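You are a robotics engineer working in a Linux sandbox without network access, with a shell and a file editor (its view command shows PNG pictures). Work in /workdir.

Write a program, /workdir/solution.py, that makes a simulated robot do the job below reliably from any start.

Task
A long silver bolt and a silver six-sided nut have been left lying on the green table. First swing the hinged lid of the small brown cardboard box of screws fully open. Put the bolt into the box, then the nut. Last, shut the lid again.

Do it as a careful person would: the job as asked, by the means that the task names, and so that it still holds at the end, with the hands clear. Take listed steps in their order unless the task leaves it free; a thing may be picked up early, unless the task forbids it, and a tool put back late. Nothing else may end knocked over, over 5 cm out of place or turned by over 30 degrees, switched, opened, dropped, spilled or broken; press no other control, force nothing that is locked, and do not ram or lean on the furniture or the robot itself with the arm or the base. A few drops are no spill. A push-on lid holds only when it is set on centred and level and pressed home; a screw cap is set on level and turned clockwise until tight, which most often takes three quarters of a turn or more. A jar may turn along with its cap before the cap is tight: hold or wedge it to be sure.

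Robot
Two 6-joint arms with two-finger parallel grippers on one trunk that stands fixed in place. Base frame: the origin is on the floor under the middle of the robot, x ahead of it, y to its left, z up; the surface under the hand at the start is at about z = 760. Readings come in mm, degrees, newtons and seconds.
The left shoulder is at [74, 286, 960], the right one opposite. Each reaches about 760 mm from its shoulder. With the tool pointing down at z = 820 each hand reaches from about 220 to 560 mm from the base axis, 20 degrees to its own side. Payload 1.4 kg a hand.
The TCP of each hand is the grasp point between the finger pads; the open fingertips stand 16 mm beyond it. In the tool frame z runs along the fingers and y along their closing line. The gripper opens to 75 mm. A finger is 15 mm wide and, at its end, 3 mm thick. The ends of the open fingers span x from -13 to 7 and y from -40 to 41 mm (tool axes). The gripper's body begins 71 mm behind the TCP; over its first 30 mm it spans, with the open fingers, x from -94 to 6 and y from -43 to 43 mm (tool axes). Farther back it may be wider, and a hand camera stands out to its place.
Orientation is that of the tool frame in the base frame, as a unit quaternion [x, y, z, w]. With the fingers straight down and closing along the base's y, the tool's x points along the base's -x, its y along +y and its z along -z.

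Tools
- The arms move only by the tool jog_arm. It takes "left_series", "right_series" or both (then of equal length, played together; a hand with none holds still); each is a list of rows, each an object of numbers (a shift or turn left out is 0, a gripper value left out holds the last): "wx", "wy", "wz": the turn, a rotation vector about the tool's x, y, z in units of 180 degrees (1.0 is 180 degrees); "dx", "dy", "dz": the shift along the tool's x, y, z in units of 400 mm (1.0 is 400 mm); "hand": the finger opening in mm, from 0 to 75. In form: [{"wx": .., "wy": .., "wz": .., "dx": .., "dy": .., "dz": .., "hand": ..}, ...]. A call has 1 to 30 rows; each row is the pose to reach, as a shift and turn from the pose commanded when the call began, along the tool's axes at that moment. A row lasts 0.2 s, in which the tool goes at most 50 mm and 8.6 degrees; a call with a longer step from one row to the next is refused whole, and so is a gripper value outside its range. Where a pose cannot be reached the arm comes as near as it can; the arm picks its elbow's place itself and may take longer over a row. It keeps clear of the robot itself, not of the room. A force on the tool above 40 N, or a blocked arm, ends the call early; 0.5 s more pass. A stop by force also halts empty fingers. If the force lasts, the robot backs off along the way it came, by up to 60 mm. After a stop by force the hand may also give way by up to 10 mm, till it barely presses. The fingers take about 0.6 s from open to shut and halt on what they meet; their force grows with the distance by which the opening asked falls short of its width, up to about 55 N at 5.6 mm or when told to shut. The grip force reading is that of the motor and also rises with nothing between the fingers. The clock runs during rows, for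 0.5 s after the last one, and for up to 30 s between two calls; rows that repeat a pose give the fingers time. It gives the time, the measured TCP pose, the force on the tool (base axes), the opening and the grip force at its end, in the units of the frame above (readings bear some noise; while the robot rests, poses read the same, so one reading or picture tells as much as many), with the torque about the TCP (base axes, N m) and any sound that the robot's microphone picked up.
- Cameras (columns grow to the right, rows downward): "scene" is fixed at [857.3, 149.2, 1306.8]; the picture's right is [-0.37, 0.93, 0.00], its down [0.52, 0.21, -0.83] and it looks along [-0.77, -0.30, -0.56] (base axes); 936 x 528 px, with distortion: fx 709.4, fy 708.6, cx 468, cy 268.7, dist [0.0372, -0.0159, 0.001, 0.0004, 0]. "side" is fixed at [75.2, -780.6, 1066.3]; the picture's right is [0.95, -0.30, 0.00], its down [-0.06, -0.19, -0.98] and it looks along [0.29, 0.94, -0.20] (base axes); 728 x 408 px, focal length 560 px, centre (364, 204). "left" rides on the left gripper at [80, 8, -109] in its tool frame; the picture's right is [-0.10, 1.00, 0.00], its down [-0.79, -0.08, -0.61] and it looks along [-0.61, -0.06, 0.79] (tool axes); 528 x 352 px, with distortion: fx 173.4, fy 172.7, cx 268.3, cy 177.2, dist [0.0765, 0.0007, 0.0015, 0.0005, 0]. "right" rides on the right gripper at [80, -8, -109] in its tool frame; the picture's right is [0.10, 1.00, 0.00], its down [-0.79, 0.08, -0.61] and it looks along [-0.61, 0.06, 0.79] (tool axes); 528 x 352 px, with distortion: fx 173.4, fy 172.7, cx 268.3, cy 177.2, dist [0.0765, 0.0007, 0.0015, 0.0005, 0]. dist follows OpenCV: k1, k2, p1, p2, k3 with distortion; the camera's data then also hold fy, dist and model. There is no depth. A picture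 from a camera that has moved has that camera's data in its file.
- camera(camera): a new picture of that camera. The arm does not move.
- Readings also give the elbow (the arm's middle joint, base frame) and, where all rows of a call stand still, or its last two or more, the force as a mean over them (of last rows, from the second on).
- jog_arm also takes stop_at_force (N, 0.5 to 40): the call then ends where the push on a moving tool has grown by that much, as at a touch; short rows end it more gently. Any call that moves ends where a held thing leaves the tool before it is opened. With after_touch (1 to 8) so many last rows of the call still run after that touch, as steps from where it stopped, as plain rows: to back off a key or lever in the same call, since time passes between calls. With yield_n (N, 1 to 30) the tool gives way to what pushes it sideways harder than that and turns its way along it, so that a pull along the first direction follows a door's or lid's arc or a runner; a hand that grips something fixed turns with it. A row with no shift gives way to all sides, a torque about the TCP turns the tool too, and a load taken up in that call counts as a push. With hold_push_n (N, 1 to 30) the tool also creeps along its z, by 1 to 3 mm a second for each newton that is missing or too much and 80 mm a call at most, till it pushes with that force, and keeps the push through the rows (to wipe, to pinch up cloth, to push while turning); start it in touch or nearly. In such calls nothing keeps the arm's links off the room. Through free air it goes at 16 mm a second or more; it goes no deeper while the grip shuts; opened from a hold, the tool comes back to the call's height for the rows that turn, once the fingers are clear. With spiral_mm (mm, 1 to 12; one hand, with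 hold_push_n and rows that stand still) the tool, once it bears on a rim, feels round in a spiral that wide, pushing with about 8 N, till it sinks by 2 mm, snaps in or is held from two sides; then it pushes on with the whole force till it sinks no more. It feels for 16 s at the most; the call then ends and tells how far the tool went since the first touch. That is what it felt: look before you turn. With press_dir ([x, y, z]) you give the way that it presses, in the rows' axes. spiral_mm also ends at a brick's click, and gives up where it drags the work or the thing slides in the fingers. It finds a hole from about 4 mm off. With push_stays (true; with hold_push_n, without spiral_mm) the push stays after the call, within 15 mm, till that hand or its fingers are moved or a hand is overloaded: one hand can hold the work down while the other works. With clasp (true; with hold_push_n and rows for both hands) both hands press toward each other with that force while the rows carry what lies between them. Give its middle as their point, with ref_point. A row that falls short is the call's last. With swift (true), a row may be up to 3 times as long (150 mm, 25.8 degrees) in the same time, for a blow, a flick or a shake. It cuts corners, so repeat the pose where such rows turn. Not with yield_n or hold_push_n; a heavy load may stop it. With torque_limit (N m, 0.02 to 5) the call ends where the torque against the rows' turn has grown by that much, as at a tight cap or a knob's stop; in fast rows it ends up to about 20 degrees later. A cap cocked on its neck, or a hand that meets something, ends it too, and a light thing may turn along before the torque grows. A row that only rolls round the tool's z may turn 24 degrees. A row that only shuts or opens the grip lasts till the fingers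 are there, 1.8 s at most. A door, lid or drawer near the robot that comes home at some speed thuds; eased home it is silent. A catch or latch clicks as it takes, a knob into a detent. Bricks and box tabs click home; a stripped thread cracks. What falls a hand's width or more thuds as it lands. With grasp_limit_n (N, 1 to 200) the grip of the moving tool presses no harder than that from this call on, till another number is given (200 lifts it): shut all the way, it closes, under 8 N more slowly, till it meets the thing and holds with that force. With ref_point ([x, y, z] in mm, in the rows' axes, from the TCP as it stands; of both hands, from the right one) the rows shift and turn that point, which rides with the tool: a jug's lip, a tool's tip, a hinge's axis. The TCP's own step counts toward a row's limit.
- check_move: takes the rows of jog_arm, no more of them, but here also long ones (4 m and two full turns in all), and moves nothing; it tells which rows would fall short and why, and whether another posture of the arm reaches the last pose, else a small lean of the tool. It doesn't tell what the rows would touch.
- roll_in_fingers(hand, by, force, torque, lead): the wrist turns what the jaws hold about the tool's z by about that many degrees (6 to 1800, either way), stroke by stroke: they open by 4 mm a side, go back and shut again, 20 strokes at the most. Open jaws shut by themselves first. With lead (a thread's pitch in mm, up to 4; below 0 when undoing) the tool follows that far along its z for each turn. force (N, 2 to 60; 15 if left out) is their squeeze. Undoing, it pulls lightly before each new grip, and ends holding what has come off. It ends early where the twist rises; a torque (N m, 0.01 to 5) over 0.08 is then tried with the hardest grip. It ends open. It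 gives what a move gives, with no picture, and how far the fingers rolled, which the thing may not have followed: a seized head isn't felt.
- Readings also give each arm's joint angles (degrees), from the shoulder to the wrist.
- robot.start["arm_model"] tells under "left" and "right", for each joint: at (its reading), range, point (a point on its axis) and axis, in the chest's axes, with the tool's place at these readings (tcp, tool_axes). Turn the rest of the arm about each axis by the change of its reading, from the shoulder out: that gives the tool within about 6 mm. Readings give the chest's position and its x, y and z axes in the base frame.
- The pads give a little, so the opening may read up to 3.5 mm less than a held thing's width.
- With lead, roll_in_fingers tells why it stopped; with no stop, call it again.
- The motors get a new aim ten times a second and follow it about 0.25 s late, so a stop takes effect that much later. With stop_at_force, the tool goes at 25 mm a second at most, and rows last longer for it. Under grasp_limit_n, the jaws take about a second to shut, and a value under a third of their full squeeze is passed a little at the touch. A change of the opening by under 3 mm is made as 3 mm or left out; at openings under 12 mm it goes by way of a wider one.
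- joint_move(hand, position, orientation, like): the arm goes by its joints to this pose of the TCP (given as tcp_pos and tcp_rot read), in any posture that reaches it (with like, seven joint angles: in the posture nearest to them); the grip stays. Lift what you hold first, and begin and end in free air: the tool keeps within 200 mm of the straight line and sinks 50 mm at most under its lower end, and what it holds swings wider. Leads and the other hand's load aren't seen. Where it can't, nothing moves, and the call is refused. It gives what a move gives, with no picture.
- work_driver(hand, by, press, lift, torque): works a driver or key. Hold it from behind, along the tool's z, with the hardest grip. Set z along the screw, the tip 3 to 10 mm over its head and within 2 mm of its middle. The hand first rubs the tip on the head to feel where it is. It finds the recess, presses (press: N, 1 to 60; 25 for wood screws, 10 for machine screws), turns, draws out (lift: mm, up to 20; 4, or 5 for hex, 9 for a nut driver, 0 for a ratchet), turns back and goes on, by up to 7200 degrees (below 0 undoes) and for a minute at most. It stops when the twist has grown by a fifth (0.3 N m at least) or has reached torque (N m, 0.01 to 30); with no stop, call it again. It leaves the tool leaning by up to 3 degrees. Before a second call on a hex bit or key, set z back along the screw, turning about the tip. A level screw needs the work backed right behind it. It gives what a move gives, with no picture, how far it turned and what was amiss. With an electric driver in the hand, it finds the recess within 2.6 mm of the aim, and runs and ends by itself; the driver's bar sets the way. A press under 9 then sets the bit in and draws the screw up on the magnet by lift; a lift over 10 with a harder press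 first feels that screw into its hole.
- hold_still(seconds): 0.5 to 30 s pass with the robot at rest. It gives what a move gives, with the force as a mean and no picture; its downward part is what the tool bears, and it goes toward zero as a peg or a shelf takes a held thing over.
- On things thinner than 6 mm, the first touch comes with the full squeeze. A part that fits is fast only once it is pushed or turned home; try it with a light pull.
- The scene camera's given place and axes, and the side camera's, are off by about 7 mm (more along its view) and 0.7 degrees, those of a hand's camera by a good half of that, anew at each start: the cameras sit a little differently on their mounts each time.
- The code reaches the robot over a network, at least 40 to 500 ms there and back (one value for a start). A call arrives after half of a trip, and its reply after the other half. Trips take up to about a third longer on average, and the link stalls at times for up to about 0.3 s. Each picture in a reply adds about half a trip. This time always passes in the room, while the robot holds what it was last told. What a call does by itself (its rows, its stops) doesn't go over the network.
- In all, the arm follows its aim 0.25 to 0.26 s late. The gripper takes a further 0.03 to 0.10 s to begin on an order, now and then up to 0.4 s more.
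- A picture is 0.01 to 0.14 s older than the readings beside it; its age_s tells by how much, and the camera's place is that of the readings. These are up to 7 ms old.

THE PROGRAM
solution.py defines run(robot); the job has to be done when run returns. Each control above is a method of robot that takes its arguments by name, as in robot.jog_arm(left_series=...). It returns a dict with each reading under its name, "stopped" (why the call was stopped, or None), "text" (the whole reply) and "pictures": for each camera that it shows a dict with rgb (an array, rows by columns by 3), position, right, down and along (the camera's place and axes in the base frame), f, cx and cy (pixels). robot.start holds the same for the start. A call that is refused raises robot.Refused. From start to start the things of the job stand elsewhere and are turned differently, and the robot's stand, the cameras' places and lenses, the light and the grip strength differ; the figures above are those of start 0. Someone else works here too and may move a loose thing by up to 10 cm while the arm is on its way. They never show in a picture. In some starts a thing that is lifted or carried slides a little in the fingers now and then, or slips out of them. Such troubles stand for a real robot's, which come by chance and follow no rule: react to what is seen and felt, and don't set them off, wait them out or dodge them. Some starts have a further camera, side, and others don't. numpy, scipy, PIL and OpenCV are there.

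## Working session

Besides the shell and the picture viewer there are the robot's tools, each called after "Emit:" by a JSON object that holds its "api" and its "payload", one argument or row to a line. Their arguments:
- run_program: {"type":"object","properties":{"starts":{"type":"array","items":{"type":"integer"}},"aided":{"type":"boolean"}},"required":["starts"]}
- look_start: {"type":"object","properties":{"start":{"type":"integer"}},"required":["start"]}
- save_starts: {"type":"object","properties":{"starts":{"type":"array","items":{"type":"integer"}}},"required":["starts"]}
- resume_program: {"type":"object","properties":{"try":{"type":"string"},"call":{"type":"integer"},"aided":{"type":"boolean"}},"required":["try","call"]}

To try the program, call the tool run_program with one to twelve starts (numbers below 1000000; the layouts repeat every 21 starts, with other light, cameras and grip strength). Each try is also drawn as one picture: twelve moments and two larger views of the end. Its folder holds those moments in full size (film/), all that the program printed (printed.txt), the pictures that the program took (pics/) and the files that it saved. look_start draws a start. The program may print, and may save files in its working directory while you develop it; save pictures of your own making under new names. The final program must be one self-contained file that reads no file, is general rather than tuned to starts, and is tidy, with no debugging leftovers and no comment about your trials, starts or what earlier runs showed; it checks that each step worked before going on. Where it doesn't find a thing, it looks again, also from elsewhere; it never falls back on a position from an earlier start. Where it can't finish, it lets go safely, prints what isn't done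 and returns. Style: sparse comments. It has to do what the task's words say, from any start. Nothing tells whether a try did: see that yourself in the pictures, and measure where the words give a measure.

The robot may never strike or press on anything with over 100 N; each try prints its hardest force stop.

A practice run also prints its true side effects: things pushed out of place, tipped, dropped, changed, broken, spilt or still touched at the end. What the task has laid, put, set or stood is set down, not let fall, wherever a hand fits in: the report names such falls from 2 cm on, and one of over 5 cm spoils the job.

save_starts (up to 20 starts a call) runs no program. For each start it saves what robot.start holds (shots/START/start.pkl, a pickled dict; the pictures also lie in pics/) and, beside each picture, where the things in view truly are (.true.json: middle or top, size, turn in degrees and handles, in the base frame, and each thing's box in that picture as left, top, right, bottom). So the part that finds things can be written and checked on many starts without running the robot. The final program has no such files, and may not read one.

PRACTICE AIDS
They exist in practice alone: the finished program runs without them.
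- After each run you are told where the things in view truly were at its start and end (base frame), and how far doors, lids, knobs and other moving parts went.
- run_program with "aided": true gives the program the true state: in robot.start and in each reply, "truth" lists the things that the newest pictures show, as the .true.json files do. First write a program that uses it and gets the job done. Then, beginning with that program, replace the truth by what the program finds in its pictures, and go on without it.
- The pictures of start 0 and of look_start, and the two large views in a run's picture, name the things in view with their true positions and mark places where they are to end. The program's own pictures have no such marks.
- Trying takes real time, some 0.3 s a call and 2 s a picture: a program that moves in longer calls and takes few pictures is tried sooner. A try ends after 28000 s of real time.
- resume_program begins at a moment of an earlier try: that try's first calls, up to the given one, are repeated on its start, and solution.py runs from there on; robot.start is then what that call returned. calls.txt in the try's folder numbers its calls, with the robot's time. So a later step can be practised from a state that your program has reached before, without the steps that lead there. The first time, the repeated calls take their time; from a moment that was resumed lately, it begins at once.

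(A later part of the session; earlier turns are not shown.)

```bash
cd /workdir/dev; cat p1_geom.py p2_arm.py
```

```text
"""Open the box of screws, put the bolt and then the nut into it, and shut it.

Lengths are in mm, angles in degrees. The box's frame has its origin under the middle of
the box, x from the tab toward the hinge and y along the hinge.
"""
from collections import namedtuple
from itertools import product

import cv2
import numpy as np
from scipy.ndimage import binary_opening, distance_transform_edt, map_coordinates
from scipy.spatial.transform import Rotation

TABLE = 760.0
UP = np.array([0.0, 0.0, 1.0])
SIDES = {"left": 1, "right": -1}

BOX = np.array([36.0, 56.0, 50.0])  # half depth, half length, height
HINGE = np.array([BOX[0], 0.0, BOX[2]])
TAB_REACH, TAB_HALF, CARD = 44.0, 12.0, 1.2
LID_OPEN = 115.0
LID_ANGLES = (0, 12, 25, 40, 55, 70, 85, 100, 115)

# length and top as it lies; width: between the fingers; opening: for the approach; slack: how well to centre it
Part = namedtuple("Part", "name length top width opening slack")
BOLT = Part("bolt", 58.0, 10.0, 10.0, 28.0, 5.0)
NUT = Part("nut", 18.0, 8.0, 16.0, 34.0, 2.2)
Sighting = namedtuple("Sighting", "part centre yaw whole weight")

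# Viewpoints for the left hand, mirrored for the right: x, y, yaw, pitch
LOOKOUTS = ((400, 270, 10, 15), (330, 190, 0, 0), (360, 60, -10, 15), (450, 130, -80, 15))
OUT_OF_REACH = "out of reach"
LEAST_BEND = 30.0  # a straighter elbow is too near its singularity
WIDE = 75.0
TIP = np.array([1.5, 0.0, 16.0])
# A finger's outline as its hand camera sees it; y counts outward from the pad.
FINGER_OUTLINE = np.array([[9.0, 15.6, -36.8], [9.0, 6.4, -14.3], [8.4, 1.2, 16.9],
                           [3.1, 0.0, 16.0], [-6.0, 0.0, 15.4], [-37.9, 1.2, -21.5]])
# Slices through a finger: z, front x, thickness. Its back is at x = 7.
FINGER_SLICES = [(16, -4, 2), (6, -13, 3), (-4, -22, 5), (-14, -32, 7), (-24, -41, 11),
                 (-34, -52, 16), (-44, -72, 21), (-52, -96, 26), (-64, -96, 28)]
# Blocks of the hand above the fingers: lowest and highest corner.
HAND_BLOCKS = [((-94, -46, -88), (8, 46, -62)), ((-90, -30, -115), (-10, 30, -88)),
               ((-76, -32, -200), (-12, 32, -115))]


class Stuck(Exception):
    """A step could not be done."""


def rot(axis, angle):
    return Rotation.from_euler(axis, angle, degrees=True).as_matrix()


def turn(vector):
    return Rotation.from_rotvec(vector, degrees=True).as_matrix()


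def turn_of(matrix):
    return Rotation.from_matrix(matrix).as_rotvec(degrees=True)


def aim(yaw, pitch=0.0, roll=0.0):
    """Fingers down and the camera behind them, facing yaw; pitch swings the tips forward."""
    return rot("z", yaw) @ rot("y", -pitch) @ rot("x", roll) @ np.diag([-1.0, 1.0, -1.0])


def norm(v):
    return np.linalg.norm(v, axis=-1)


def ramp(x, zero, one):
    return np.clip((x - zero) / (one - zero), 0, 1)


def wrap(angle, period=360.0):
    return (angle + period / 2) % period - period / 2


def sample(image, u):
    if image.ndim == 3:
        return np.stack([sample(image[..., c], u) for c in range(3)], -1)
    return map_coordinates(image, [u[..., 1], u[..., 0]], order=1, mode="nearest")


def on_lid(radius, angle, along=0.0):
    return HINGE + rot("y", angle) @ [-radius, along, 0.0]


def box_quads(angle):
    """Four walls, the floor, the lid and its tab."""
    a, b, h = BOX
    foot = np.array([[-a, -b], [a, -b], [a, b], [-a, b]])
    tab = np.array([[-TAB_REACH, -TAB_HALF], [-a, -TAB_HALF], [-a, TAB_HALF], [-TAB_REACH, TAB_HALF]])
    quads = [[[*p, 0], [*q, 0], [*q, h], [*p, h]] for p, q in zip(foot, np.roll(foot, -1, 0))]
    quads.append(np.c_[foot, np.zeros(4)])
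    quads += [(np.c_[flap, np.full(4, h + CARD)] - HINGE) @ rot("y", angle).T + HINGE for flap in (foot, tab)]
    return np.array(quads, float)


def box_edges(angle):
    """Points along the box's edges, and the edges' directions there."""
    quads = box_quads(angle)
    lid, tab = quads[5:]
    ends = [(wall[0], wall[k]) for wall in quads[:4] for k in (1, 3)]
    outline = [*lid, tab[2], tab[3], tab[0], tab[1], lid[0]]
    ends += zip(outline, outline[1:])
    if angle > 6:
        ends += [(quads[i, 3], quads[i, 2]) for i in (0, 2, 3)]
    points, directions = [], []
    for a, b in ends:
        length = norm(b - a)
        steps = np.linspace(2.5, length - 2.5, max(2, int(length / 3.5)))
        points += [a + s * (b - a) / length for s in steps]
        directions += [(b - a) / length] * len(steps)
    return np.array(points), np.array(directions)


def first_hit(quads, eye, points):
    """The share of the way from eye to each point at which a quad is met."""
    corner = quads[:, 0]
    e1, e2 = quads[:, 1] - corner, quads[:, 3] - corner
    normal, ray = np.cross(e1, e2), points - eye
    t = ((corner - eye) * normal).sum(1) / (ray @ normal.T + 1e-9)
    hit = eye + t[..., None] * ray[:, None] - corner
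    a, b = ((hit * e).sum(-1) / (e * e).sum(1) for e in (e1, e2))
    return np.where((t > 0) & (abs(a - 0.5) <= 0.5) & (abs(b - 0.5) <= 0.5), t, np.inf).min(1)


def block_corners(low, high):
    return np.array([[x, y, z] for x in (low[0], high[0]) for y in (low[1], high[1]) for z in (low[2], high[2])], float)


class Chain:
    """Kinematics of one arm, for one posture or a stack of them."""

    def __init__(self, model, chest, chest_axes):
        self.used = [i for i, axis in enumerate(model["axis"]) if np.any(axis)]
        axes = Rotation.from_matrix(np.transpose(chest_axes)).as_matrix()
        self.axis = np.array(model["axis"])[self.used] @ axes.T
        self.axis /= norm(self.axis)[:, None]
        self.point = np.array(model["point"])[self.used] @ axes.T + chest
        self.home = np.array(model["at"])[self.used]
        self.limits = np.array(model["range"])[self.used].T
        self.tcp = axes @ model["tcp"] + chest
        self.tool = axes @ Rotation.from_matrix(np.transpose(model["tool_axes"])).as_matrix()
        self.skew = np.array([np.cross(np.eye(3), a) for a in self.axis])

    def joints(self, q):
        angle = np.radians(q - self.home)[..., None, None]
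        turns = np.eye(3) + np.sin(angle) * self.skew + (1 - np.cos(angle)) * (self.skew @ self.skew)
        R = np.broadcast_to(np.eye(3), q.shape[:-1] + (3, 3))
        shift, axes, points = 0.0, [], []
        for j in range(6):
            axes.append(R @ self.axis[j])
            points.append(R @ self.point[j] + shift)
            R = R @ turns[..., j, :, :]
            shift = points[-1] - R @ self.point[j]
        return R @ self.tcp + shift, R @ self.tool, axes, points

    def forward(self, q):
        return self.joints(q)[:2]

    def inverse(self, p, R, seed):
        """Joint angles for a pose, and how far they stay from their limits (below 0: out of reach)."""
        q = np.array(np.broadcast_to(seed, np.shape(p)[:-1] + (6,)), float)
        for _ in range(16):
            at, axes_at, axes, points = self.joints(q)
            axes, points = np.stack(axes, -2), np.stack(points, -2)
            Jt = np.concatenate([np.radians(np.cross(axes, at[..., None, :] - points)), axes], -1)
            twist = turn_of((R @ axes_at.swapaxes(-1, -2)).reshape(-1, 3, 3)).reshape(at.shape)
            error = np.concatenate([p - at, twist], -1)
            if norm(error).max() < 0.02:
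                break
            step = np.linalg.solve(Jt @ Jt.swapaxes(-1, -2) + 0.002 * np.eye(6), Jt @ error[..., None])[..., 0]
            q += step / np.maximum(1, abs(step).max(-1, keepdims=True) / 30)
        margin = np.minimum(q - self.limits[0], self.limits[1] - q).min(-1)
        return q, np.where(norm(error) < 0.5, margin, -99.0)

    def divide(self, start, waypoints, step, swing=4.5):
        """Postures through the waypoints, such that the tool goes and turns no more than this from one to the next."""
        rows = []
        for q in waypoints:
            p, R = self.forward(np.linspace(start, q, 5))
            length = norm(np.diff(p, axis=0)).max() * 4
            angle = norm(turn_of(R[1:] @ R[:-1].swapaxes(1, 2))).max() * 4
            rows += list(np.linspace(start, q, int(max(length / step, angle / swing)) + 2)[1:])
            start = q
        return np.array(rows)


class Belief:
    """Kalman filter over the errors of joints and cameras, and over the box's place and lid."""

    def __init__(self):
        self.x, self.P, self.index = np.zeros(0), np.zeros((0, 0)), {}

    def add(self, name, sigma):
        n = len(self.x)
        self.index[name] = np.arange(n, n + len(sigma))
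        self.x, self.P = np.pad(self.x, (0, len(sigma))), np.pad(self.P, (0, len(sigma)))
        self.loosen(name, sigma)

    def get(self, name, x=None):
        return (self.x if x is None else x)[self.index[name]]

    def loosen(self, name, sigma, keep=1.0):
        i = self.index[name]
        self.x[i] *= keep
        self.P[i] *= keep
        self.P[:, i] *= keep
        self.P[i, i] += np.square(sigma)

    def reset(self, name, value, sigma):
        self.loosen(name, sigma, keep=0.0)
        self.x[self.index[name]] = value

    def fit(self, names, match, reaches, start=None):
        """Match a model to a picture, searching less far each round.

        match(x, reach) gives a function for the misses in pixels, and their weights.
        Returns the new state and covariance, without adopting them.
        """
        i = np.concatenate([self.index[name] for name in names])
        prior = np.linalg.inv(self.P[np.ix_(i, i)])
        x = (self.x if start is None else start).copy()
        nudges = 0.01 * np.eye(len(x))[i]
        for reach in reaches:
            miss, weight = match(x, reach)
            for _ in range(3):
                r = miss(x)
                J = np.array([miss(x + nudge) - r for nudge in nudges]) / 0.01
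                w = weight / (1 + (4 * r / reach) ** 2) ** 2
                information = prior + (J * w) @ J.T
                x[i] -= np.linalg.solve(information, J @ (w * r) + prior @ (x - self.x)[i])
        gain = self.P[:, i] @ prior
        shrink = self.P[np.ix_(i, i)] - np.linalg.inv(information)
        P = self.P - gain @ shrink @ gain.T
        return self.x + gain @ (x - self.x)[i], (P + P.T) / 2

    def surprise(self, x):
        return float((x - self.x) @ np.linalg.solve(self.P, x - self.x))

    def box(self, x=None):
        u, v, yaw = self.get("box", x)
        return np.array([u, v, TABLE]), rot("z", yaw)

    def from_box(self, points):
        origin, R = self.box()
        return origin + np.asarray(points, float) @ R.T

    def lid(self, x=None):
        return float(self.get("lid", x)[0])


class Arm:
    """One arm. Its poses are true poses, as far as the belief knows them; q are joint readings."""

    DRAG = np.array([0.12, 0.72, 0.42, 0.38, 0.3, 0.4])  # how far friction holds each joint back
    PLAY = np.array([0.2, 0.3, 0.35, 0.6, 0.5, 0.7])

    def __init__(self, robot, side, belief):
        self.robot, self.side, self.sign, self.belief = robot, side, SIDES[side], belief
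        start = robot.start
        self.chain = Chain(start["arm_model"][side], np.array(start["chest position"]), start["chest axes"])
        picture = start["pictures"][side]
        tool = Rotation.from_quat(start[side + "_tcp_rot"]).as_matrix()
        self.eye = np.array([80.0, 7.5 * self.sign, -109.0])
        self.eye_axes = View.axes_of(picture) @ tool
        belief.add(side + " joints", [1.5, 1.5, 1.5, 2.2, 2.0, 2.2])
        belief.add(side + " play", self.PLAY)
        belief.add(side + " camera", [3.5, 3.5, 3.5, 0.45, 0.45, 0.45])
        self.calibrated = 0.0
        self.read(start)
        self.command, self.heading, self.grip = self.q.copy(), np.zeros(6), self.opening

    def read(self, reply):
        self.q = np.array(reply[self.side + "_joint angles"])[self.chain.used]
        self.opening = reply[self.side + "_grip_width"]

    def offset(self, x=None):
        return self.belief.get(self.side + " joints", x) + self.belief.get(self.side + " play", x)

    def pose(self, q=None, x=None):
        return self.chain.forward((self.q if q is None else np.asarray(q)) + self.offset(x))

    def point(self, in_tool=TIP):
        p, R = self.pose()
        return p + R @ in_tool

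    def mount(self, x=None):
        error = self.belief.get(self.side + " camera", x)
        return self.eye + error[:3], self.eye_axes @ turn(error[3:]).T

    def solve(self, point, R, in_tool=TIP, seed=None):
        """Readings that bring a point of the tool to a place, and their margin to the limits."""
        p = point - R @ in_tool
        if seed is None:
            toward = p - self.chain.point[0]
            azimuth = np.degrees(np.arctan2(toward[..., 1], toward[..., 0]))
            facing = np.degrees(np.arctan2(-R[..., 1, 0], -R[..., 0, 0]))
            seed = np.zeros(p.shape[:-1] + (6,)) + [0, 35, 90, 55, 90, 0]
            seed[..., 0] = azimuth * np.sign(self.chain.axis[0, 2])
            seed[..., 5] = wrap(facing - azimuth) * self.sign
        q, _ = self.chain.inverse(p, R, seed)
        reached = norm(self.chain.forward(q)[0] - p) < 1
        q = q - self.offset()
        margin = np.minimum(q - self.chain.limits[0], self.chain.limits[1] - q).min(-1)
        return q, np.where(reached, margin, -99.0)

    def line(self, point, R, in_tool=TIP, start=None):
        """Readings along a straight way, or None where it is out of reach."""
        start = self.q if start is None else start
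        p0, R0 = self.pose(start)
        p0, twist = p0 + R0 @ in_tool, turn_of(R @ R0.T)
        n = int(max(norm(point - p0) / 15, norm(twist) / 8)) + 1
        share = np.arange(1, n + 1)[:, None] / n
        q, margin = self.solve(p0 + share * (point - p0), turn(share * twist) @ R0, in_tool, start)
        return q if margin.min() > 0 else None

    def follow(self, waypoints, step=25.0, grip=None, **options):
        """Go through the waypoints, leading each joint by its drag. Returns what stopped it, or None."""
        self.grip = self.grip if grip is None else float(grip)
        rows = self.chain.divide(self.q, waypoints, step)
        for first in range(0, len(rows), 27):
            lead, last, commands = self.command - self.q, self.q.copy(), []
            for q in rows[first:first + 27]:
                moving = abs(q - last) > 0.12
                heading = np.where(moving, np.sign(q - last), self.heading)
                lead = np.where(heading != self.heading, heading * self.DRAG, lead)
                last, self.heading = np.where(moving, q, last), heading
                commands.append(last + lead)
            stopped = self.send(commands, **options)
            if stopped:
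                return stopped
        return None

    def send(self, commands, **options):
        commands = self.chain.divide(self.command, commands, 47.0, 8.0)[:30]
        p0, R0 = self.chain.forward(self.command)
        p, R = self.chain.forward(commands)
        values = np.c_[(p - p0) @ R0 / 400, turn_of(R0.T @ R) / 180]
        rows = [dict(zip(("dx", "dy", "dz", "wx", "wy", "wz"), v.tolist()), hand=self.grip) for v in values]
        before = self.q
        reply = self.robot.jog_arm(**{self.side + "_series": rows}, **options)
        self.read(reply)
        self.command = commands[-1]
        stopped = reply["stopped"] or (OUT_OF_REACH if OUT_OF_REACH in reply["text"] else None)
        if stopped or abs(self.command - self.q).max() > 3.5:
            self.command, self.heading = self.q.copy(), np.zeros(6)
        keep = np.exp(-(norm(self.q - before) + 0.5) / 60)
        self.belief.loosen(self.side + " play", self.PLAY * np.sqrt(1 - keep ** 2), keep)
        return stopped

    def trim(self):
        """After a way through free air the command leads by the drag alone; any more is an error in the reckoning."""
        excess = self.command - self.q - self.heading * self.DRAG
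        self.command = self.command - np.where(abs(excess) > 0.8, excess, 0)

        self.grip = float(np.clip(opening, 0, WIDE))
        return self.send([self.command] * 3)

    def go(self, point, R, in_tool=TIP, step=25.0, within=None, **options):
        """Straight move, corrected until the point is within the given distance. Returns what stopped it."""
        for _ in range(4):
            way = self.line(point, R, in_tool)
            stopped = OUT_OF_REACH if way is None else self.follow(way, step, **options)
            if stopped or within is None or norm(self.point(in_tool) - point) < within:
                return stopped
        return None
```

```bash
cd /workdir/dev; cat p3_view.py p4_parts.py dbg.py; cat dg.sh show.sh tr.sh
```

```text
class View:
    """A picture, its colour classes and its camera's pose."""

    def __init__(self, name, picture, belief, arm=None):
        self.name, self.belief, self.arm = name, belief, arm
        self.rgb = picture["rgb"].astype(np.float32)
        self.given = np.array(picture["position"], float), self.axes_of(picture)
        self.focal = np.array([picture["f"], picture.get("fy", picture["f"])])
        self.centre = np.array([picture["cx"], picture["cy"]])
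        self.dist = np.array(picture.get("dist", np.zeros(5)), float)
        self.smooth = cv2.GaussianBlur(self.rgb, (0, 0), 0.8)
        r, g, b = np.moveaxis(self.smooth + 4, 2, 0)
        self.brown = ramp(1 - b / g, 0.09, 0.15) * ramp(b / g, 0.42, 0.52) * ramp(r / g, 0.9, 0.99) * ramp(r / g, 1.55, 1.42)
        self.green = ramp(g / np.maximum(r, b), 1.04, 1.12)
        self.hidden = np.zeros(g.shape, np.float32)
        self.unknowns = [name + " camera"]
        if arm:
            self.q, self.opening = arm.q, arm.opening
            self.unknowns += [name + " joints", name + " play"]
            self.mask_hand()
        elif self.unknowns[0] not in belief.index:
            belief.add(self.unknowns[0], [7, 7, 7, 0.6, 0.6, 0.6])

    @staticmethod
    def axes_of(picture):
        return Rotation.from_matrix([picture["right"], picture["down"], picture["along"]]).as_matrix()

    def pose(self, x=None):
        if self.arm:
            (p, R), (eye, axes) = self.arm.pose(self.q, x), self.arm.mount(x)
            return p + R @ eye, axes @ R.T
        error = self.belief.get(self.name + " camera", x)
        return self.given[0] + error[:3], self.given[1] @ turn(error[3:]).T

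    def pose_to_box(self, x=None):
        (eye, axes), (origin, R) = self.pose(x), self.belief.box(x)
        return (eye - origin) @ R, axes @ R

    def pixels(self, points, pose):
        local = (points - pose[0]) @ pose[1].T
        depth = np.maximum(local[..., 2], 0.2 * norm(local) + 1e-6)
        x, y = local[..., 0] / depth, local[..., 1] / depth
        k1, k2, p1, p2, _ = self.dist
        r2 = x * x + y * y
        radial = 1 + np.minimum(r2, 4) * (k1 + k2 * np.minimum(r2, 4))
        bent = [x * radial + 2 * p1 * x * y + p2 * (r2 + 2 * x * x), y * radial + p1 * (r2 + 2 * y * y) + 2 * p2 * x * y]
        return np.stack(bent, -1) * self.focal + self.centre

    def ground(self, u, height):
        """Where the rays through pixels meet the plane at this height over the table."""
        flat = cv2.undistortPoints(((u - self.centre) / self.focal).reshape(-1, 1, 2), np.eye(3), self.dist)
        eye, axes = self.pose()
        rays = np.c_[flat[:, 0], np.ones(len(flat))] @ axes
        return eye + rays * (TABLE + height - eye[2]) / np.minimum(rays[:, 2:], -1e-3)

    def visible(self, u):
        inside = (u > 3).all(-1) & (u < np.array(self.green.shape[::-1]) - 4).all(-1)
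        return inside & (sample(self.hidden, u) < 0.5)

    def fill(self, shapes, pose):
        mask = np.zeros(self.green.shape, np.uint8)
        for shape in shapes:
            corners = np.rint(np.clip(self.pixels(shape, pose), -2000, 2000) * 16).astype(np.int32)
            cv2.fillConvexPoly(mask, cv2.convexHull(corners), 1, shift=4)
        return mask

    def mask_hand(self, spare=4):
        shapes = [block_corners(*block) for block in HAND_BLOCKS]
        for side in (1, -1):
            rings = [[[x, side * (self.opening / 2 + y), z] for x in (front, 8) for y in (0, thick)]
                     for z, front, thick in FINGER_SLICES]
            shapes += [np.array(a + b) for a, b in zip(rings, rings[1:])]
        mask = self.fill(shapes, self.arm.mount())
        self.hidden = cv2.dilate(mask, np.ones((2 * spare + 1,) * 2, np.uint8)).astype(np.float32)

    def box_mask(self, x=None, angle=None):
        quads = box_quads(self.belief.lid(x) if angle is None else angle)
        return self.fill(np.concatenate([quads, (quads + np.roll(quads, 1, 1)) / 2], 1), self.pose_to_box(x))

    def normals(self, points, directions, pose):
        u = self.pixels(points, pose)
        along = self.pixels(points + 0.05 * directions, pose) - u
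        return u, along[:, ::-1] * [-1, 1] / (norm(along)[:, None] + 1e-9)


def find_edges(u, normal, reach, contrast):
    """Search along each normal for the strongest edge; gives its pixel and its strength.

    contrast(inner, before, after, outer) gives the size of the step and how far it is of the right kind.
    """
    steps = np.arange(-reach, reach + 0.1, 0.5)
    line = u[:, None] + steps[:, None] * normal[:, None]
    size, kind = contrast(*(line + d * normal[:, None] for d in (-2.5, -0.7, 0.7, 2.5)))
    score = size * kind * np.exp(-0.3 * (steps / reach) ** 2)
    rows, window = np.arange(len(u)), np.arange(-2, 3)
    best = np.clip(score.argmax(1), 2, len(steps) - 3)
    near = size[rows[:, None], best[:, None] + window] ** 3 + 1e-9
    offset = steps[best] + 0.5 * (near @ window) / near.sum(1)
    return u + offset[:, None] * normal, score[rows, best]


def fit_fingers(view):
    """Learn how the hand camera sits on its mount, from the fingers' outlines."""
    arm, belief = view.arm, view.belief
    points, directions = [], []
    for side in (1, -1):
        outline = FINGER_OUTLINE * [1, side, 1] + [0, side * view.opening / 2, 0]
        for a, b, n in zip(outline, outline[1:], (9, 12, 2, 2, 12)):
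            points += [a + (i + 0.5) / n * (b - a) for i in range(n)]
            directions += [side * (b - a) / norm(b - a)] * n
    points, directions = np.array(points), np.array(directions)
    dark = ramp(view.smooth[..., 1], 140, 110)
    finger = (1 - view.green) * (1 - view.brown) * dark
    chroma = view.smooth @ np.float32([-0.5, 1, -0.5])

    def contrast(inner, before, after, outer):
        size = np.maximum(sample(chroma, after) - sample(chroma, before), 0)
        return size, sample(finger, inner) * sample(view.green * dark, outer)

    def match(x, reach):
        u, normal = view.normals(points, directions, arm.mount(x))
        found, score = find_edges(u, normal, reach, contrast)
        return lambda x: ((view.pixels(points, arm.mount(x)) - found) * normal).sum(1), ramp(score, 1, 3)

    name = arm.side + " camera"
    i = belief.index[name][:3]
    shifts = np.mgrid[-12:13:1.5, -12:13:1.5, -12:13:1.5].reshape(3, -1).T
    normal = view.normals(points, directions, arm.mount())[1]
    u = view.pixels(points - shifts[:, None], arm.mount())
    score = (sample(finger, u - 1.5 * normal) - sample(finger, u + 1.5 * normal)).sum(1)
    score -= 0.3 * (shifts @ np.linalg.inv(belief.P[np.ix_(i, i)]) * shifts).sum(1)
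    start = belief.x.copy()
    start[i] += shifts[score.argmax()]
    x, P = belief.fit([name], match, (3, 2, 2), start)
    miss, weight = match(x, 2)
    good = (weight * (abs(miss(x)) < 0.8)).mean()
    if good > 0.2:
        belief.x, belief.P = x, P
        view.mask_hand()
    return good


def match_box(view, x, reach):
    belief = view.belief
    angle, pose = belief.lid(x), view.pose_to_box(x)
    quads, eye = box_quads(angle), pose[0]
    points, directions = box_edges(angle)
    shown = first_hit(quads, eye, points) > 1 - 2.5 / norm(points - eye)
    points, directions = points[shown], directions[shown]
    u, normal = view.normals(points, directions, pose)
    across = np.cross(directions, points - eye)
    across *= (2 * np.sign(((view.pixels(points + across / 500, pose) - u) * normal).sum(1)) / norm(across))[:, None]
    ahead, behind = (np.isfinite(first_hit(quads, eye, points + d)) for d in (across, -across))
    normal[ahead & ~behind] *= -1
    outline = ahead != behind
    lid = points[:, 2] > BOX[2] + 0.1

    def contrast(inner, before, after, outer):
        size = norm(np.sqrt(sample(view.rgb, after)) - np.sqrt(sample(view.rgb, before)))
        beyond = sample(view.brown, outer)
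        return size, sample(view.brown, inner) * np.where(outline[:, None], 1 - beyond, beyond)

    found, score = find_edges(u, normal, reach, contrast)
    shown = view.visible(found)

    def miss(x):
        swung = (points - HINGE) @ rot("y", belief.lid(x) - angle).T + HINGE
        moved = np.where(lid[:, None], swung, points)
        return ((view.pixels(moved, view.pose_to_box(x)) - found) * normal).sum(1)

    return miss, ramp(score, 0.4, 1.2) * shown * np.where(outline, 1, 0.5), outline & shown


def cover(view, mask, reach):
    """The shift in pixels at which a mask covers the most cardboard, and how much that is."""
    left, top, w, h = cv2.boundingRect(mask)
    if w == 0:
        return np.zeros(2), 0.0
    gain = np.pad((1.4 * view.brown - 0.4 - 0.6 * view.green) * (1 - view.hidden), reach)
    sums = cv2.matchTemplate(gain[top:top + h + 2 * reach, left:left + w + 2 * reach],
                             mask[top:top + h, left:left + w].astype(np.float32), cv2.TM_CCORR)
    _, best, _, where = cv2.minMaxLoc(sums)
    return np.array(where, float) - reach, best


def pixel_reach(view, names, point):
    """How far from its expected pixel a point of the box may show."""
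    belief = view.belief
    i = np.concatenate([belief.index[name] for name in names])
    at = view.pixels(point, view.pose_to_box())
    J = np.array([view.pixels(point, view.pose_to_box(belief.x + 0.01 * e)) - at for e in np.eye(len(belief.x))[i]]) / 0.01
    return int(np.clip(4 + 3 * np.sqrt(np.diag(J.T @ belief.P[np.ix_(i, i)] @ J).max()), 6, 60))


def fit_box(view):
    """Refine the belief on the box's edges. Returns the share of its outline found."""
    belief = view.belief
    names = view.unknowns + ["box", "lid"]
    middle = np.array([0, 0, BOX[2] / 2])
    shift, _ = cover(view, view.box_mask(), pixel_reach(view, names, middle))
    at = view.pixels(middle, view.pose_to_box()) + shift

    def match_middle(x, reach):
        return lambda x: view.pixels(middle, view.pose_to_box(x)) - at, np.full(2, 0.2)

    def match_outline(x, reach):
        miss, weight, outline = match_box(view, x, reach)
        return miss, weight * outline * 4 / reach

    start, _ = belief.fit(names, match_middle, [1e3])
    best = 0.7, None
    for coarse in ((), (40, 30, 20, 14)) if view.arm else ((),):
        if coarse:
            start, _ = belief.fit(names, match_outline, coarse, start)
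        x, P = belief.fit(names, lambda x, reach: match_box(view, x, reach)[:2], (9, 7, 5, 3, 2, 2), start)
        miss, weight, outline = match_box(view, x, 2)
        good = ((abs(miss(x)) < (1.5 if view.arm else 1.0)) & (weight > 0.3))[outline].sum() / max(outline.sum(), 50)
        if good > best[0] and belief.surprise(x) < 60:
            best = good, (x, P)
        if best[0] > 0.9:
            break
    if best[1] is None:
        return 0.0
    belief.x, belief.P = best[1]
    return best[0]


def search_box(view, yaws, angles):
    """Look for the box among all cardboard-coloured patches of a picture."""
    belief = view.belief
    saved = belief.x.copy(), belief.P.copy()
    patches = cv2.morphologyEx((view.brown * (1 - view.hidden) > 0.5).astype(np.uint8), cv2.MORPH_OPEN, np.ones((3, 3), np.uint8))
    _, _, stats, centres = cv2.connectedComponentsWithStats(patches)
    options = []
    for area, spot in zip(stats[1:, cv2.CC_STAT_AREA], view.ground(centres, 35)[1:]):
        size = area * (norm(spot - view.pose()[0]) / view.focal[0]) ** 2
        if size < 2000 or not (180 < spot[0] < 720 and abs(spot[1]) < 520):
            continue
        for yaw, angle in product(yaws, angles):
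            belief.reset("box", [*spot[:2], yaw], [30, 30, 10])
            mask = view.box_mask(angle=angle)
            covered = cover(view, mask, 25)[1]
            options.append((covered / max(mask.sum(), area) - abs(yaw) / 1e4, spot, yaw, angle))
    for _, spot, yaw, angle in sorted(options, key=lambda o: -o[0])[:4]:
        belief.reset("box", [*spot[:2], yaw], [30, 30, 10])
        belief.reset("lid", angle, 8.0 if len(angles) > 1 else 2.0)
        if fit_box(view):
            return True
    belief.x, belief.P = saved
    return False


def track_box(views, angles):
    """Bring box and lid up to date, trying the given lid angles. Returns whether the box was seen."""
    belief = views[0].belief
    belief.loosen("box", [1.0, 1.0, 0.5])
    saved = belief.x.copy(), belief.P.copy()
    areas = [max(view.box_mask().sum(), 1) for view in views]
    best = -np.inf, saved
    for angle in angles:
        belief.x, belief.P = saved[0].copy(), saved[1].copy()
        belief.reset("lid", angle, 6.0 if len(angles) > 1 else 2.0)
        if max([fit_box(view) for view in views]) > 0.8:
            covered = sum(cover(view, view.box_mask(), 1)[1] / area for view, area in zip(views, areas))
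            if covered > best[0]:
                best = covered, (belief.x, belief.P)
    belief.x, belief.P = best[1]
    return best[1] is not saved


def find_box(views, yaws, angles):
    for view in views:
        if search_box(view, yaws, angles):
            for other in views:
                fit_box(other)
            return True
    return False


def find_parts(view, crowded=False):
    """Bolts and nuts on the table. crowded: cut away larger things that they may seem to touch."""
    r, g, b = np.moveaxis(view.smooth + 1, 2, 0)
    pale = (r + b) / 2 - 0.72 * g
    box, rim = view.box_mask(), np.ones((3, 3), np.uint8)
    if not crowded:
        return silver_patches(view, pale > 6, cv2.dilate(box, rim) > 0)
    found, disc = [], cv2.getStructuringElement(cv2.MORPH_ELLIPSE, (27, 27))
    for level in (6, 15, 30):
        large = cv2.morphologyEx((pale > level).astype(np.uint8), cv2.MORPH_OPEN, disc)
        found += silver_patches(view, pale > level, cv2.dilate(box | large, rim) > 0)
    return found


def silver_patches(view, pale, covered):
    """Silver patches of a part's size, with green table around them where that isn't covered."""
    r, g, b = np.moveaxis(view.smooth + 1, 2, 0)
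    grey = (r + b) / 2
    seen = ~covered & (view.hidden < 0.5)
    seen[:3] = seen[-3:] = seen[:, :3] = seen[:, -3:] = False
    _, labels, stats, _ = cv2.connectedComponentsWithStats((pale & seen).astype(np.uint8))
    found = []
    for label, (left, top, w, h, area) in enumerate(stats[1:], 1):
        if not 15 < area < 6000:
            continue
        near = np.s_[max(top - 7, 0):top + h + 7, max(left - 7, 0):left + w + 7]
        gap = distance_transform_edt(labels[near] != label)
        ring = (gap > 2) & (gap < 6)
        table = ring & seen[near]
        if table.sum() < 0.3 * ring.sum() or (table | ring & covered[near]).sum() < 0.6 * ring.sum():
            continue
        red, green, blue = view.smooth[near][(gap == 0) & (g[near] >= np.percentile(g[near][gap == 0], 60))].mean(0)
        if (view.green[near][table].mean() < 0.75 or green > 0.56 * (red + blue) or not 0.75 < blue / red < 1.25
                or green < 1.5 * np.median(g[near][table])):
            continue
        dim, bright = np.median(grey[near][table]), (red + blue) / 2
        weight = ramp((grey[near] - dim) / (bright - dim), 0.2, 0.7) * ramp(g[near] / grey[near], 1.3, 1.15)
        weight *= (gap < 1.5) & seen[near]
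        rows, columns = np.nonzero(weight)
        if len(rows) < 10:
            continue
        pixels = np.c_[columns + near[1].start, rows + near[0].start]
        cut = ((weight > 0.3) & (distance_transform_edt(seen[near]) < 1.5)).sum() if not seen[near].all() else 0
        found += measure_patch(view, pixels, weight[rows, columns], cut < 3)
    return found


def measure_patch(view, pixels, weight, whole):
    found = []
    for part in (BOLT, NUT):
        points, beside, below = (view.ground(pixels + step, part.top)[:, :2] for step in ([0, 0], [1, 0], [0, 1]))
        (ax, ay), (bx, by) = (beside - points).T, (below - points).T
        areas = abs(ax * by - ay * bx)
        mass = weight * areas
        centre = mass @ points / mass.sum()
        if not (230 < centre[0] < 640 and abs(centre[1]) < 450):
            continue
        spread, axes = np.linalg.eigh(np.cov(points.T, aweights=mass))
        width, length = np.sqrt(12 * np.maximum(spread, 0))
        slack = 1.5 * np.sqrt(areas.mean())
        if part is BOLT and (46 if whole else 25) < length < 76 + 3 * slack and 5 < width < 14 + 3 * slack:
            axis = axes[:, 1]
            along = ((points - centre) @ axis)[weight > 0.3]
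            centre += axis * (along.min() + along.max()) / 2
            yaw = np.degrees(np.arctan2(axis[1], axis[0]))
        elif part is NUT and 12 < length < 22 + 3 * slack and 6 < width:
            z = (points - centre) @ [1, 1j]
            yaw = np.angle(mass @ z ** 6, deg=True) / 6
        else:
            continue
        found.append(Sighting(part, np.append(centre, TABLE), yaw, whole, min(1.0, 2.0 / slack) * (1.0 if whole else 0.3)))
    return found


def likeliest(sightings):
    """The best sighting of the place that most pictures agree on, with the weight of them all."""
    def support(s):
        return sum(t.weight for t in sightings if norm(t.centre - s.centre) < 30)

    best = max(sightings, key=lambda s: s.weight + support(s))
    return best._replace(weight=support(best))


def twist_between(before, after):
    return wrap(after.yaw - before.yaw, 180 if before.part is BOLT else 60)


def find_near(view, before):
    """The sighting that best matches an earlier one, if the part hasn't gone far."""
    def gap(s):
        return norm(s.centre - before.centre)

    near = [s for s in find_parts(view) if s.part is before.part and gap(s) < (140 if s.whole else 40)]
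    if not near:
        near = [s for s in find_parts(view, crowded=True)
                if s.part is before.part and gap(s) < 18 and (s.part is NUT or abs(twist_between(before, s)) < 20)]
    return min(near, default=None, key=lambda s: gap(s) + 30 * (not s.whole))


def is_gone(view, sighting):
    """Whether the picture shows bare table where the part lay."""
    u = view.pixels(sighting.centre + np.mgrid[-10:11:2, -10:11:2, 4:5].reshape(3, -1).T, view.pose())
    shown = view.visible(u)
    return shown.mean() > 0.5 and sample(view.green, u)[shown].mean() > 0.95


def find_in_box(view):
    """Where along the box the parts in it lie. The screws are too thin to fill their shapes."""
    x, y = np.mgrid[-46:47, -66:67].astype(np.float32)
    u = view.pixels(np.stack([x, y, np.full_like(x, 13)], -1), view.pose_to_box())
    floor = (abs(x) < BOX[0] - 1) & (abs(y) < BOX[1] - 1) & view.visible(u)
    if floor.sum() < 4000:
        return {}
    red, _, blue = np.moveaxis(cv2.GaussianBlur(sample(view.rgb, u), (0, 0), 0.8) + 4, 2, 0)
    card, metal = np.percentile((blue / red)[floor], [30, 97])
    silver = (ramp((blue / red - card) / (metal - card + 0.001), 0.3, 0.6) * floor).astype(np.float32)

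    def match(solid, empty):
        return cv2.filter2D(silver, -1, solid / solid.sum() - 0.3 * empty / empty.sum())

    found, z = {}, np.mgrid[-30:31, -30:31].T @ [1j, 1]
    headings = np.exp(1j * np.radians(np.arange(0, 180, 5)))
    frames = [(abs((z / heading).real), abs((z / heading).imag)) for heading in headings]
    score = np.array([match((s < 24) & (t < 3.5), (s < 20) & (abs(t - 8) < 1.5)) for s, t in frames])
    view.score = [score.max()]
    if score.max() > 0.74:
        k, i, j = np.unravel_index(score.argmax(), score.shape)
        found[BOLT] = float(y[i, j])
        offset = (x - x[i, j] + 1j * (y - y[i, j])) / headings[k]
        silver[(abs(offset.real) < 33) & (abs(offset.imag) < 7)] = 0
    score = match(abs(abs(z) - 6) < 1.3, abs(z) < 2.5)
    view.score += [score.max()]
    if score.max() > 0.82:
        found[NUT] = float(y.flat[score.argmax()])
    return found


import pickle, time, functools
np.set_printoptions(precision=1, suppress=True, linewidth=200)
LOG, TRACE, STATE = [], open('trace.txt', 'w'), dict(depth=0, truth={}, t=0.0, calls=0)
def note(*a): print('%5.1f #%d ' % (STATE['t'], STATE['calls']) + '  ' * STATE['depth'] + ' '.join(str(x) for x in a), file=TRACE, flush=True)
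def brief(x):
    if isinstance(x, Move):
        f = np.degrees(np.arctan2(-x.R[1, 0], -x.R[0, 0]))
        return 'Move(%.1f %s yaw %.0f pitch %s roll %.0f end %s)' % (x.cost, x.arm.side, f, x.pitch, np.degrees(np.arcsin(x.R[2, 1])), np.array(x.way[-1]))
    if isinstance(x, Sighting): return '%s%s yaw %.0f%s' % (x.part.name, x.centre[:2], x.yaw, ('' if x.whole else ' cut') + ' w%.1f' % x.weight)
    if isinstance(x, Part): return x.name
    if isinstance(x, dict): return str({brief(k): v for k, v in x.items()})
    if isinstance(x, Arm): return x.side
    if isinstance(x, View): return x.name
    if isinstance(x, (list, tuple)) and len(x) < 8: return '[' + ','.join(brief(y) for y in x) + ']'
    if isinstance(x, (float, np.floating)): return '%.2f' % x
    if isinstance(x, np.ndarray) and x.size > 6 or callable(x) or 'dict_values' in str(type(x)) or isinstance(x, (list, Room)): return '.'
    return str(x)
def traced(owner, name, enter=False, extra=None):
    f = getattr(owner, name) if owner else globals()[name]
    def g(*a, **k):
        args = ' '.join(brief(x) for x in a[bool(owner):])
        if enter: note('>', name, args); STATE['depth'] += 1
        t = time.process_time()
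        try: r = f(*a, **k)
        finally: STATE['depth'] -= enter
        note('<' if enter else '-', name, '' if enter else args, '=', brief(r), extra(*a, **k) if extra else '', '(%.1fs)' % (time.process_time() - t) if time.process_time() - t > 1.5 and not enter else '')
        return r
    setattr(owner, name, g) if owner else globals().__setitem__(name, g)
def boxstate(j, *a, **k):
    T = STATE['truth']
    return 'box %s lid %.1f' % (j.belief.get('box'), j.belief.lid()) + (' true %s %s' % (T.get('box of screws', {}).get('centre'), T.get('screw box lid', {}).get('now')) if T else '')
for n in ('touch_down', 'survey', 'lift_lid', 'lower_lid', 'pick', 'carry_to_box', 'put_aside', 'let_go', 'set_down'): traced(Job, n, True)
for n in ('grasp_for_box', 'grasp_for_shift', 'travel', 'peer'): traced(Job, n)
traced(Job, 'look', extra=boxstate)
traced(Job, 'take_stock', extra=lambda j, v: ' '.join(brief(s) for s in j.room.parts.values()))
traced(Arm, 'go', extra=lambda arm, p, R, in_tool=TIP, **k: 'err %s w %.1f' % (arm.point(in_tool) - p, arm.opening))
traced(Arm, 'set_grip', extra=lambda arm, *a, **k: 'w %.1f' % arm.opening)
for n in ('is_gone', 'find_near', 'plan_opening', 'plan_shutting', 'find_box'): traced(None, n)
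traced(None, 'find_in_box', extra=lambda v: 'score %s' % np.round(getattr(v, 'score', -1), 2).tolist())
CALLS = []
_trim = Arm.trim
def trim(self):
    e = self.command - self.q - self.heading * self.DRAG
    if abs(e).max() > 0.8: note('trim', np.round(e, 2).tolist())
    _trim(self)
Arm.trim = trim
class Spy:
    def __init__(self, robot): self.robot, self.start, self.Refused = robot, robot.start, robot.Refused
    def __getattr__(self, name):
        def f(**k):
            r = getattr(self.robot, name)(**k)
            CALLS.append((name, k, {a: b for a, b in r.items() if a not in ('pictures', 'truth')}))
            if 'out of reach' in r.get('text', ''): note('STOP reach', [l for l in r['text'].split('\n') if 'out of reach' in l])
            STATE['calls'] += 1; STATE['t'] = r.get('t', STATE['t'])
            for t in r.get('truth', []):
                if 'centre' in t: STATE['truth'][t['name']] = t
            for t in r.get('truth', []):
                if 'M5' in t['name']:
                    S = STATE.setdefault('screws', {}); b = np.array(STATE['truth']['box of screws']['centre'])
                    c = np.array(t['centre']) - b; key = (round((c[0] + 24) / 16), round(c[1] / 34))
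                    STATE['worst'] = max(STATE.get('worst', 0), abs(wrap(t['yaw'] + 11, 180)))
            if r.get('stopped'): note('STOPPED', r['stopped'])
            if 'sound' in r.get('text', '').lower() or 'heard' in r.get('text', '').lower(): note('SOUND', [l for l in r['text'].split('\n') if 'sound' in l.lower() or 'heard' in l.lower()])
            return r
        return f
_view = Job.view
def view(self, name, picture=None):
    picture = picture or self.robot.camera(camera=name)['pictures'][name]
    v = _view(self, name, picture); B = self.belief
    LOG.append(dict(tag=STATE['calls'], name=name, pic=picture, x=B.x.copy(), P=B.P.copy(), index=dict(B.index), q={k: a.q for k, a in self.arms.items()}, w={k: a.opening for k, a in self.arms.items()}, truth=dict(STATE['truth'])))
    return v
Job.view = view
_run = run
def run(robot):
    try: _run(Spy(robot))
    finally: note('END worst screw', STATE.get('worst'), [(n[6:], t['centre'], t['yaw'], t['tilt']) for n, t in STATE['truth'].items() if 'spare' in n]); pickle.dump([robot.start] + LOG, open('log.pkl', 'wb')); pickle.dump(CALLS, open('calls.pkl', 'wb'))
NO_SIDE = True
if NO_SIDE:
    _run2 = run
    def run(robot):
        robot.start['pictures'].pop('side', None)
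        _run2(robot)
#!/bin/bash
./show.sh $1 $2 $3 all | grep 'STOP\|set_grip 0\|< pick\|grasp_for_shift\|grasp_for_box\|find_near.*None\|> put_aside\|= False\|find_in\|> l[io][fw]\|take_stock\|is_gone' | sed 's/^ *[0-9.]* //; s/\(\.[0-9]\)[0-9]*/\1/g; s/ end \[[^]]*\]//; s/take_stock \[.*\] = None/stock/; s/the held thing left.*/SLIP/; s/stopped in row//; s/grasp_for_//; s/ yaw / y/g; s/ pitch / p/; s/ roll / r/; s/ - / /; s/([0-9.]*s)//' | awk '!seen[$0]++' | cut -c1-110
#!/bin/bash
# show.sh RUN lo hi [all]
if [ -z "$4" ]; then F=' - go \|set_grip\|survey\|trim'; else F='zzzz'; fi
grep -v "$F" /workdir/runs/$1/trace.txt | sed 's/  */ /g; s/ true .*\] / T /' | cut -c1-150 | awk -F'#' -v lo=$2 -v hi=$3 '{split($2,a," "); if (a[1]>=lo && a[1]<=hi) print}'
#!/bin/bash
for d in /workdir/runs/$1_start*; do echo "== ${d##*_}: $(tail -1 $d/printed.txt | cut -c1-100) | $(grep 'STOP\|< pick.*None\|find_in_box\|END\|> let_go\|> put_aside\|travel.*False\|find_near.*= None\|look.*= None\|< carry.*None' $d/trace.txt | sed 's/  */ /g; s/ end \[[^]]*\]//; s/^[ 0-9.]*//; s/- find_in_box [a-z]* = //; s/\(\.[0-9][0-9]\)[0-9]*/\1/g' | cut -c1-140 | head -${2:-12} | tr '\n' '|') lifts $(grep -c '> lift' $d/trace.txt) lowers $(grep -c '> lower' $d/trace.txt)"; done
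```

```bash
cd /workdir/dev; ./dg.sh 017_start117 0 700 | head -150; cat /workdir/runs/017_start117/printed.txt | tail -20
```

```text
#0 stock bolt[440.8 108.1] y-156 w0.8 nut[ 450. -126.1] y6 w1.2 
#5 stock bolt[438.8 109.7] y-156 w1.1 nut[ 449. -124.3] y8 w1.5 
#5 box bolt = None 
#5 shift bolt = None 
#7 stock bolt[438.8 109.7] y-156 w1.1 nut[ 449. -124.3] y8 w1.5 
#7 shift bolt = Move(16.5 left y24 p30 r-17) 
#16 < pick = None 
#20 stock nut[ 449.3 -123.6] y9 w1.5 bolt[438.7 110.4] y-156 w1.1 
#20 box bolt = Move(17.7 left y24 p30 r-17) 
#20 box nut = None 
#20 shift nut = Move(8.1 right y-81 p15 r15) 
#33 set_grip 0 = None w 0.0 
#36 < pick = None 
#40 stock bolt[439. 110.8] y-156 w1.1 nut[ 461.6 -122.8] y-6 w1.2 
#40 box nut = None 
#40 shift nut = Move(10.9 right y99 p30 r-14) 
#54 set_grip 0 = None w 0.0 
#57 < pick = None 
#61 stock bolt[439.3 111. ] y-156 w1.1 nut[ 472.7 -115.6] y20 w1.1 
#61 box nut = None 
#61 shift nut = Move(16.1 right y95 p15 r-15) 
#75 set_grip 0 = None w 0.0 
#78 < pick = None 
#82 stock bolt[439.6 111.1] y-156 w1.1 
#82 > lift_lid 
#104 stock bolt[440.6 110.6] y-156 w1.1 
#104 box bolt = None 
#104 shift bolt = None 
#104 > lower_lid 
#117 stock bolt[438.3 113.2] y-155 w1.1 
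#117 box bolt = Move(18.8 left y25 p30 r-21) 
#119 stock bolt[438.3 113.2] y-155 w1.1 
#121 stock bolt[438.3 113.2] y-155 w1.1 
#123 stock bolt[438.3 113.2] y-155 w1.1 
#126 stock bolt[438.3 113.2] y-155 w1.1 
#128 stock bolt[438.3 113.2] y-155 w1.1 
#130 stock bolt[438.3 113.2] y-155 w1.1 
#132 stock bolt[438.3 113.2] y-155 w1.5 
#133 > lift_lid 
#156 stock bolt[439.1 113.2] y-155 w1.1 
#156 box bolt = Move(15.0 left y25 p30 r-17) 
#167 < pick = None 
#171 stock bolt[439.4 113. ] y-155 w1.1 
#171 box bolt = Move(15.3 left y25 p30 r-17) 
#188 set_grip 0 = None w 8.2 
#189 < pick = Move(15.3 left y29 p30 r-17) 
#201 find_in_box left = {'bolt': 4.0} score [0.8, 0.5] 
#205 stock nut[ 478.8 -113.9] y9 w0.5 
#207 stock nut[ 478.8 -113.9] y9 w0.5 
#209 stock nut[ 478.8 -113.9] y9 w0.5 
#211 stock nut[ 478.8 -113.9] y9 w0.5 
#214 stock nut[ 478.8 -113.9] y9 w0.5 
#216 stock nut[ 478.8 -113.9] y9 w0.5 
#218 stock nut[ 478.8 -113.9] y9 w0.5 
#220 stock nut[ 478.8 -113.9] y9 w0.5 
#221 box nut = None 
#221 shift nut = None 
#221 > lower_lid 
#233 stock nut[ 478.8 -113.9] y9 w0.3 
#235 stock nut[ 478.8 -113.9] y9 w0.3 
#237 stock nut[ 478.8 -113.9] y9 w0.3 
#239 stock nut[ 478.8 -113.9] y9 w0.3 
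#242 stock nut[ 478.8 -113.9] y9 w0.3 
#244 stock nut[ 478.8 -113.9] y9 w0.3 
#246 stock nut[ 478.8 -113.9] y9 w0.3 
#248 stock nut[ 478.8 -113.9] y9 w0.3 
#249 box nut = None 
#249 shift nut = None 
#251 stock nut[ 478.8 -113.9] y9 w0.3 
#251 shift nut = None 
#253 stock nut[ 478.8 -113.9] y9 w0.3 
#253 shift nut = None 
#255 stock nut[ 478.8 -113.9] y9 w0.3 
#255 shift nut = None 
#258 stock nut[ 478.8 -113.9] y9 w0.3 
#258 shift nut = None 
#260 stock nut[ 478.8 -113.9] y9 w0.3 
#260 shift nut = None 
#262 stock nut[ 478.8 -113.9] y9 w0.3 
#262 shift nut = None 
#264 stock nut[ 478.8 -113.9] y9 w0.3 
#264 shift nut = None 
#268 stock nut[ 478.8 -113.9] y9 w0.3 
#270 stock nut[ 478.8 -113.9] y9 w0.3 
#272 stock nut[ 478.8 -113.9] y9 w0.3 
#274 stock nut[ 478.8 -113.9] y9 w0.3 
#277 stock nut[ 478.8 -113.9] y9 w0.3 
#279 stock nut[ 478.8 -113.9] y9 w0.3 
#281 stock nut[ 478.8 -113.9] y9 w0.3 
#283 stock nut[ 478.8 -113.9] y9 w0.3 
#284 box nut = None 
#284 shift nut = None 
#286 stock nut[ 478.8 -113.9] y9 w0.3 
#286 shift nut = None 
#288 stock nut[ 478.8 -113.9] y9 w0.3 
#288 shift nut = None 
#290 stock nut[ 478.8 -113.9] y9 w0.3 
#290 shift nut = None 
#293 stock nut[ 478.8 -113.9] y9 w0.3 
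#293 shift nut = None 
#295 stock nut[ 478.8 -113.9] y9 w0.3 
#295 shift nut = None 
#297 stock nut[ 478.8 -113.9] y9 w0.3 
#297 shift nut = None 
#299 stock nut[ 478.8 -113.9] y9 w0.3 
#299 shift nut = None 
#303 stock nut[ 478.8 -113.9] y9 w0.3 
#305 stock nut[ 478.8 -113.9] y9 w0.3 
#307 stock nut[ 478.8 -113.9] y9 w0.3 
#309 stock nut[ 478.8 -113.9] y9 w0.3 
#312 stock nut[ 478.8 -113.9] y9 w0.3 
#314 stock nut[ 478.8 -113.9] y9 w0.3 
#316 stock nut[ 478.8 -113.9] y9 w0.3 
#318 stock nut[ 478.8 -113.9] y9 w0.3 
#319 box nut = None 
#319 shift nut = None 
#321 stock nut[ 478.8 -113.9] y9 w0.3 
#321 shift nut = None 
#323 stock nut[ 478.8 -113.9] y9 w0.3 
#323 shift nut = None 
#325 stock nut[ 478.8 -113.9] y9 w0.3 
#325 shift nut = None 
#328 stock nut[ 478.8 -113.9] y9 w0.3 
#328 shift nut = None 
#330 stock nut[ 478.8 -113.9] y9 w0.3 
#330 shift nut = None 
#332 stock nut[ 478.8 -113.9] y9 w0.3 
#332 shift nut = None 
#334 stock nut[ 478.8 -113.9] y9 w0.3 
#334 shift nut = None 
#338 stock nut[ 478.8 -113.9] y9 w0.3 
#338 > lift_lid 
#365 stock nut[ 478.8 -113.9] y9 w0.3 
#367 stock nut[ 478.8 -113.9] y9 w0.3 
#369 stock nut[ 478.8 -113.9] y9 w0.3 
#371 stock nut[ 478.8 -113.9] y9 w0.3 
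#374 stock nut[ 478.8 -113.9] y9 w0.3 
#376 stock nut[ 478.8 -113.9] y9 w0.3 
#378 stock nut[ 478.8 -113.9] y9 w0.3 
#380 stock nut[ 478.8 -113.9] y9 w0.3 
#381 box nut = None 
#381 shift nut = None 
#381 > lower_lid 
#393 stock nut[ 478.8 -113.9] y9 w0.3 
#395 stock nut[ 478.8 -113.9] y9 w0.3 
#397 stock nut[ 478.8 -113.9] y9 w0.3 
#399 stock nut[ 478.8 -113.9] y9 w0.3 
#402 stock nut[ 478.8 -113.9] y9 w0.3 
#404 stock nut[ 478.8 -113.9] y9 w0.3 
#406 stock nut[ 478.8 -113.9] y9 w0.3 
Done: the bolt and the nut are in the box, and its lid is shut.
```

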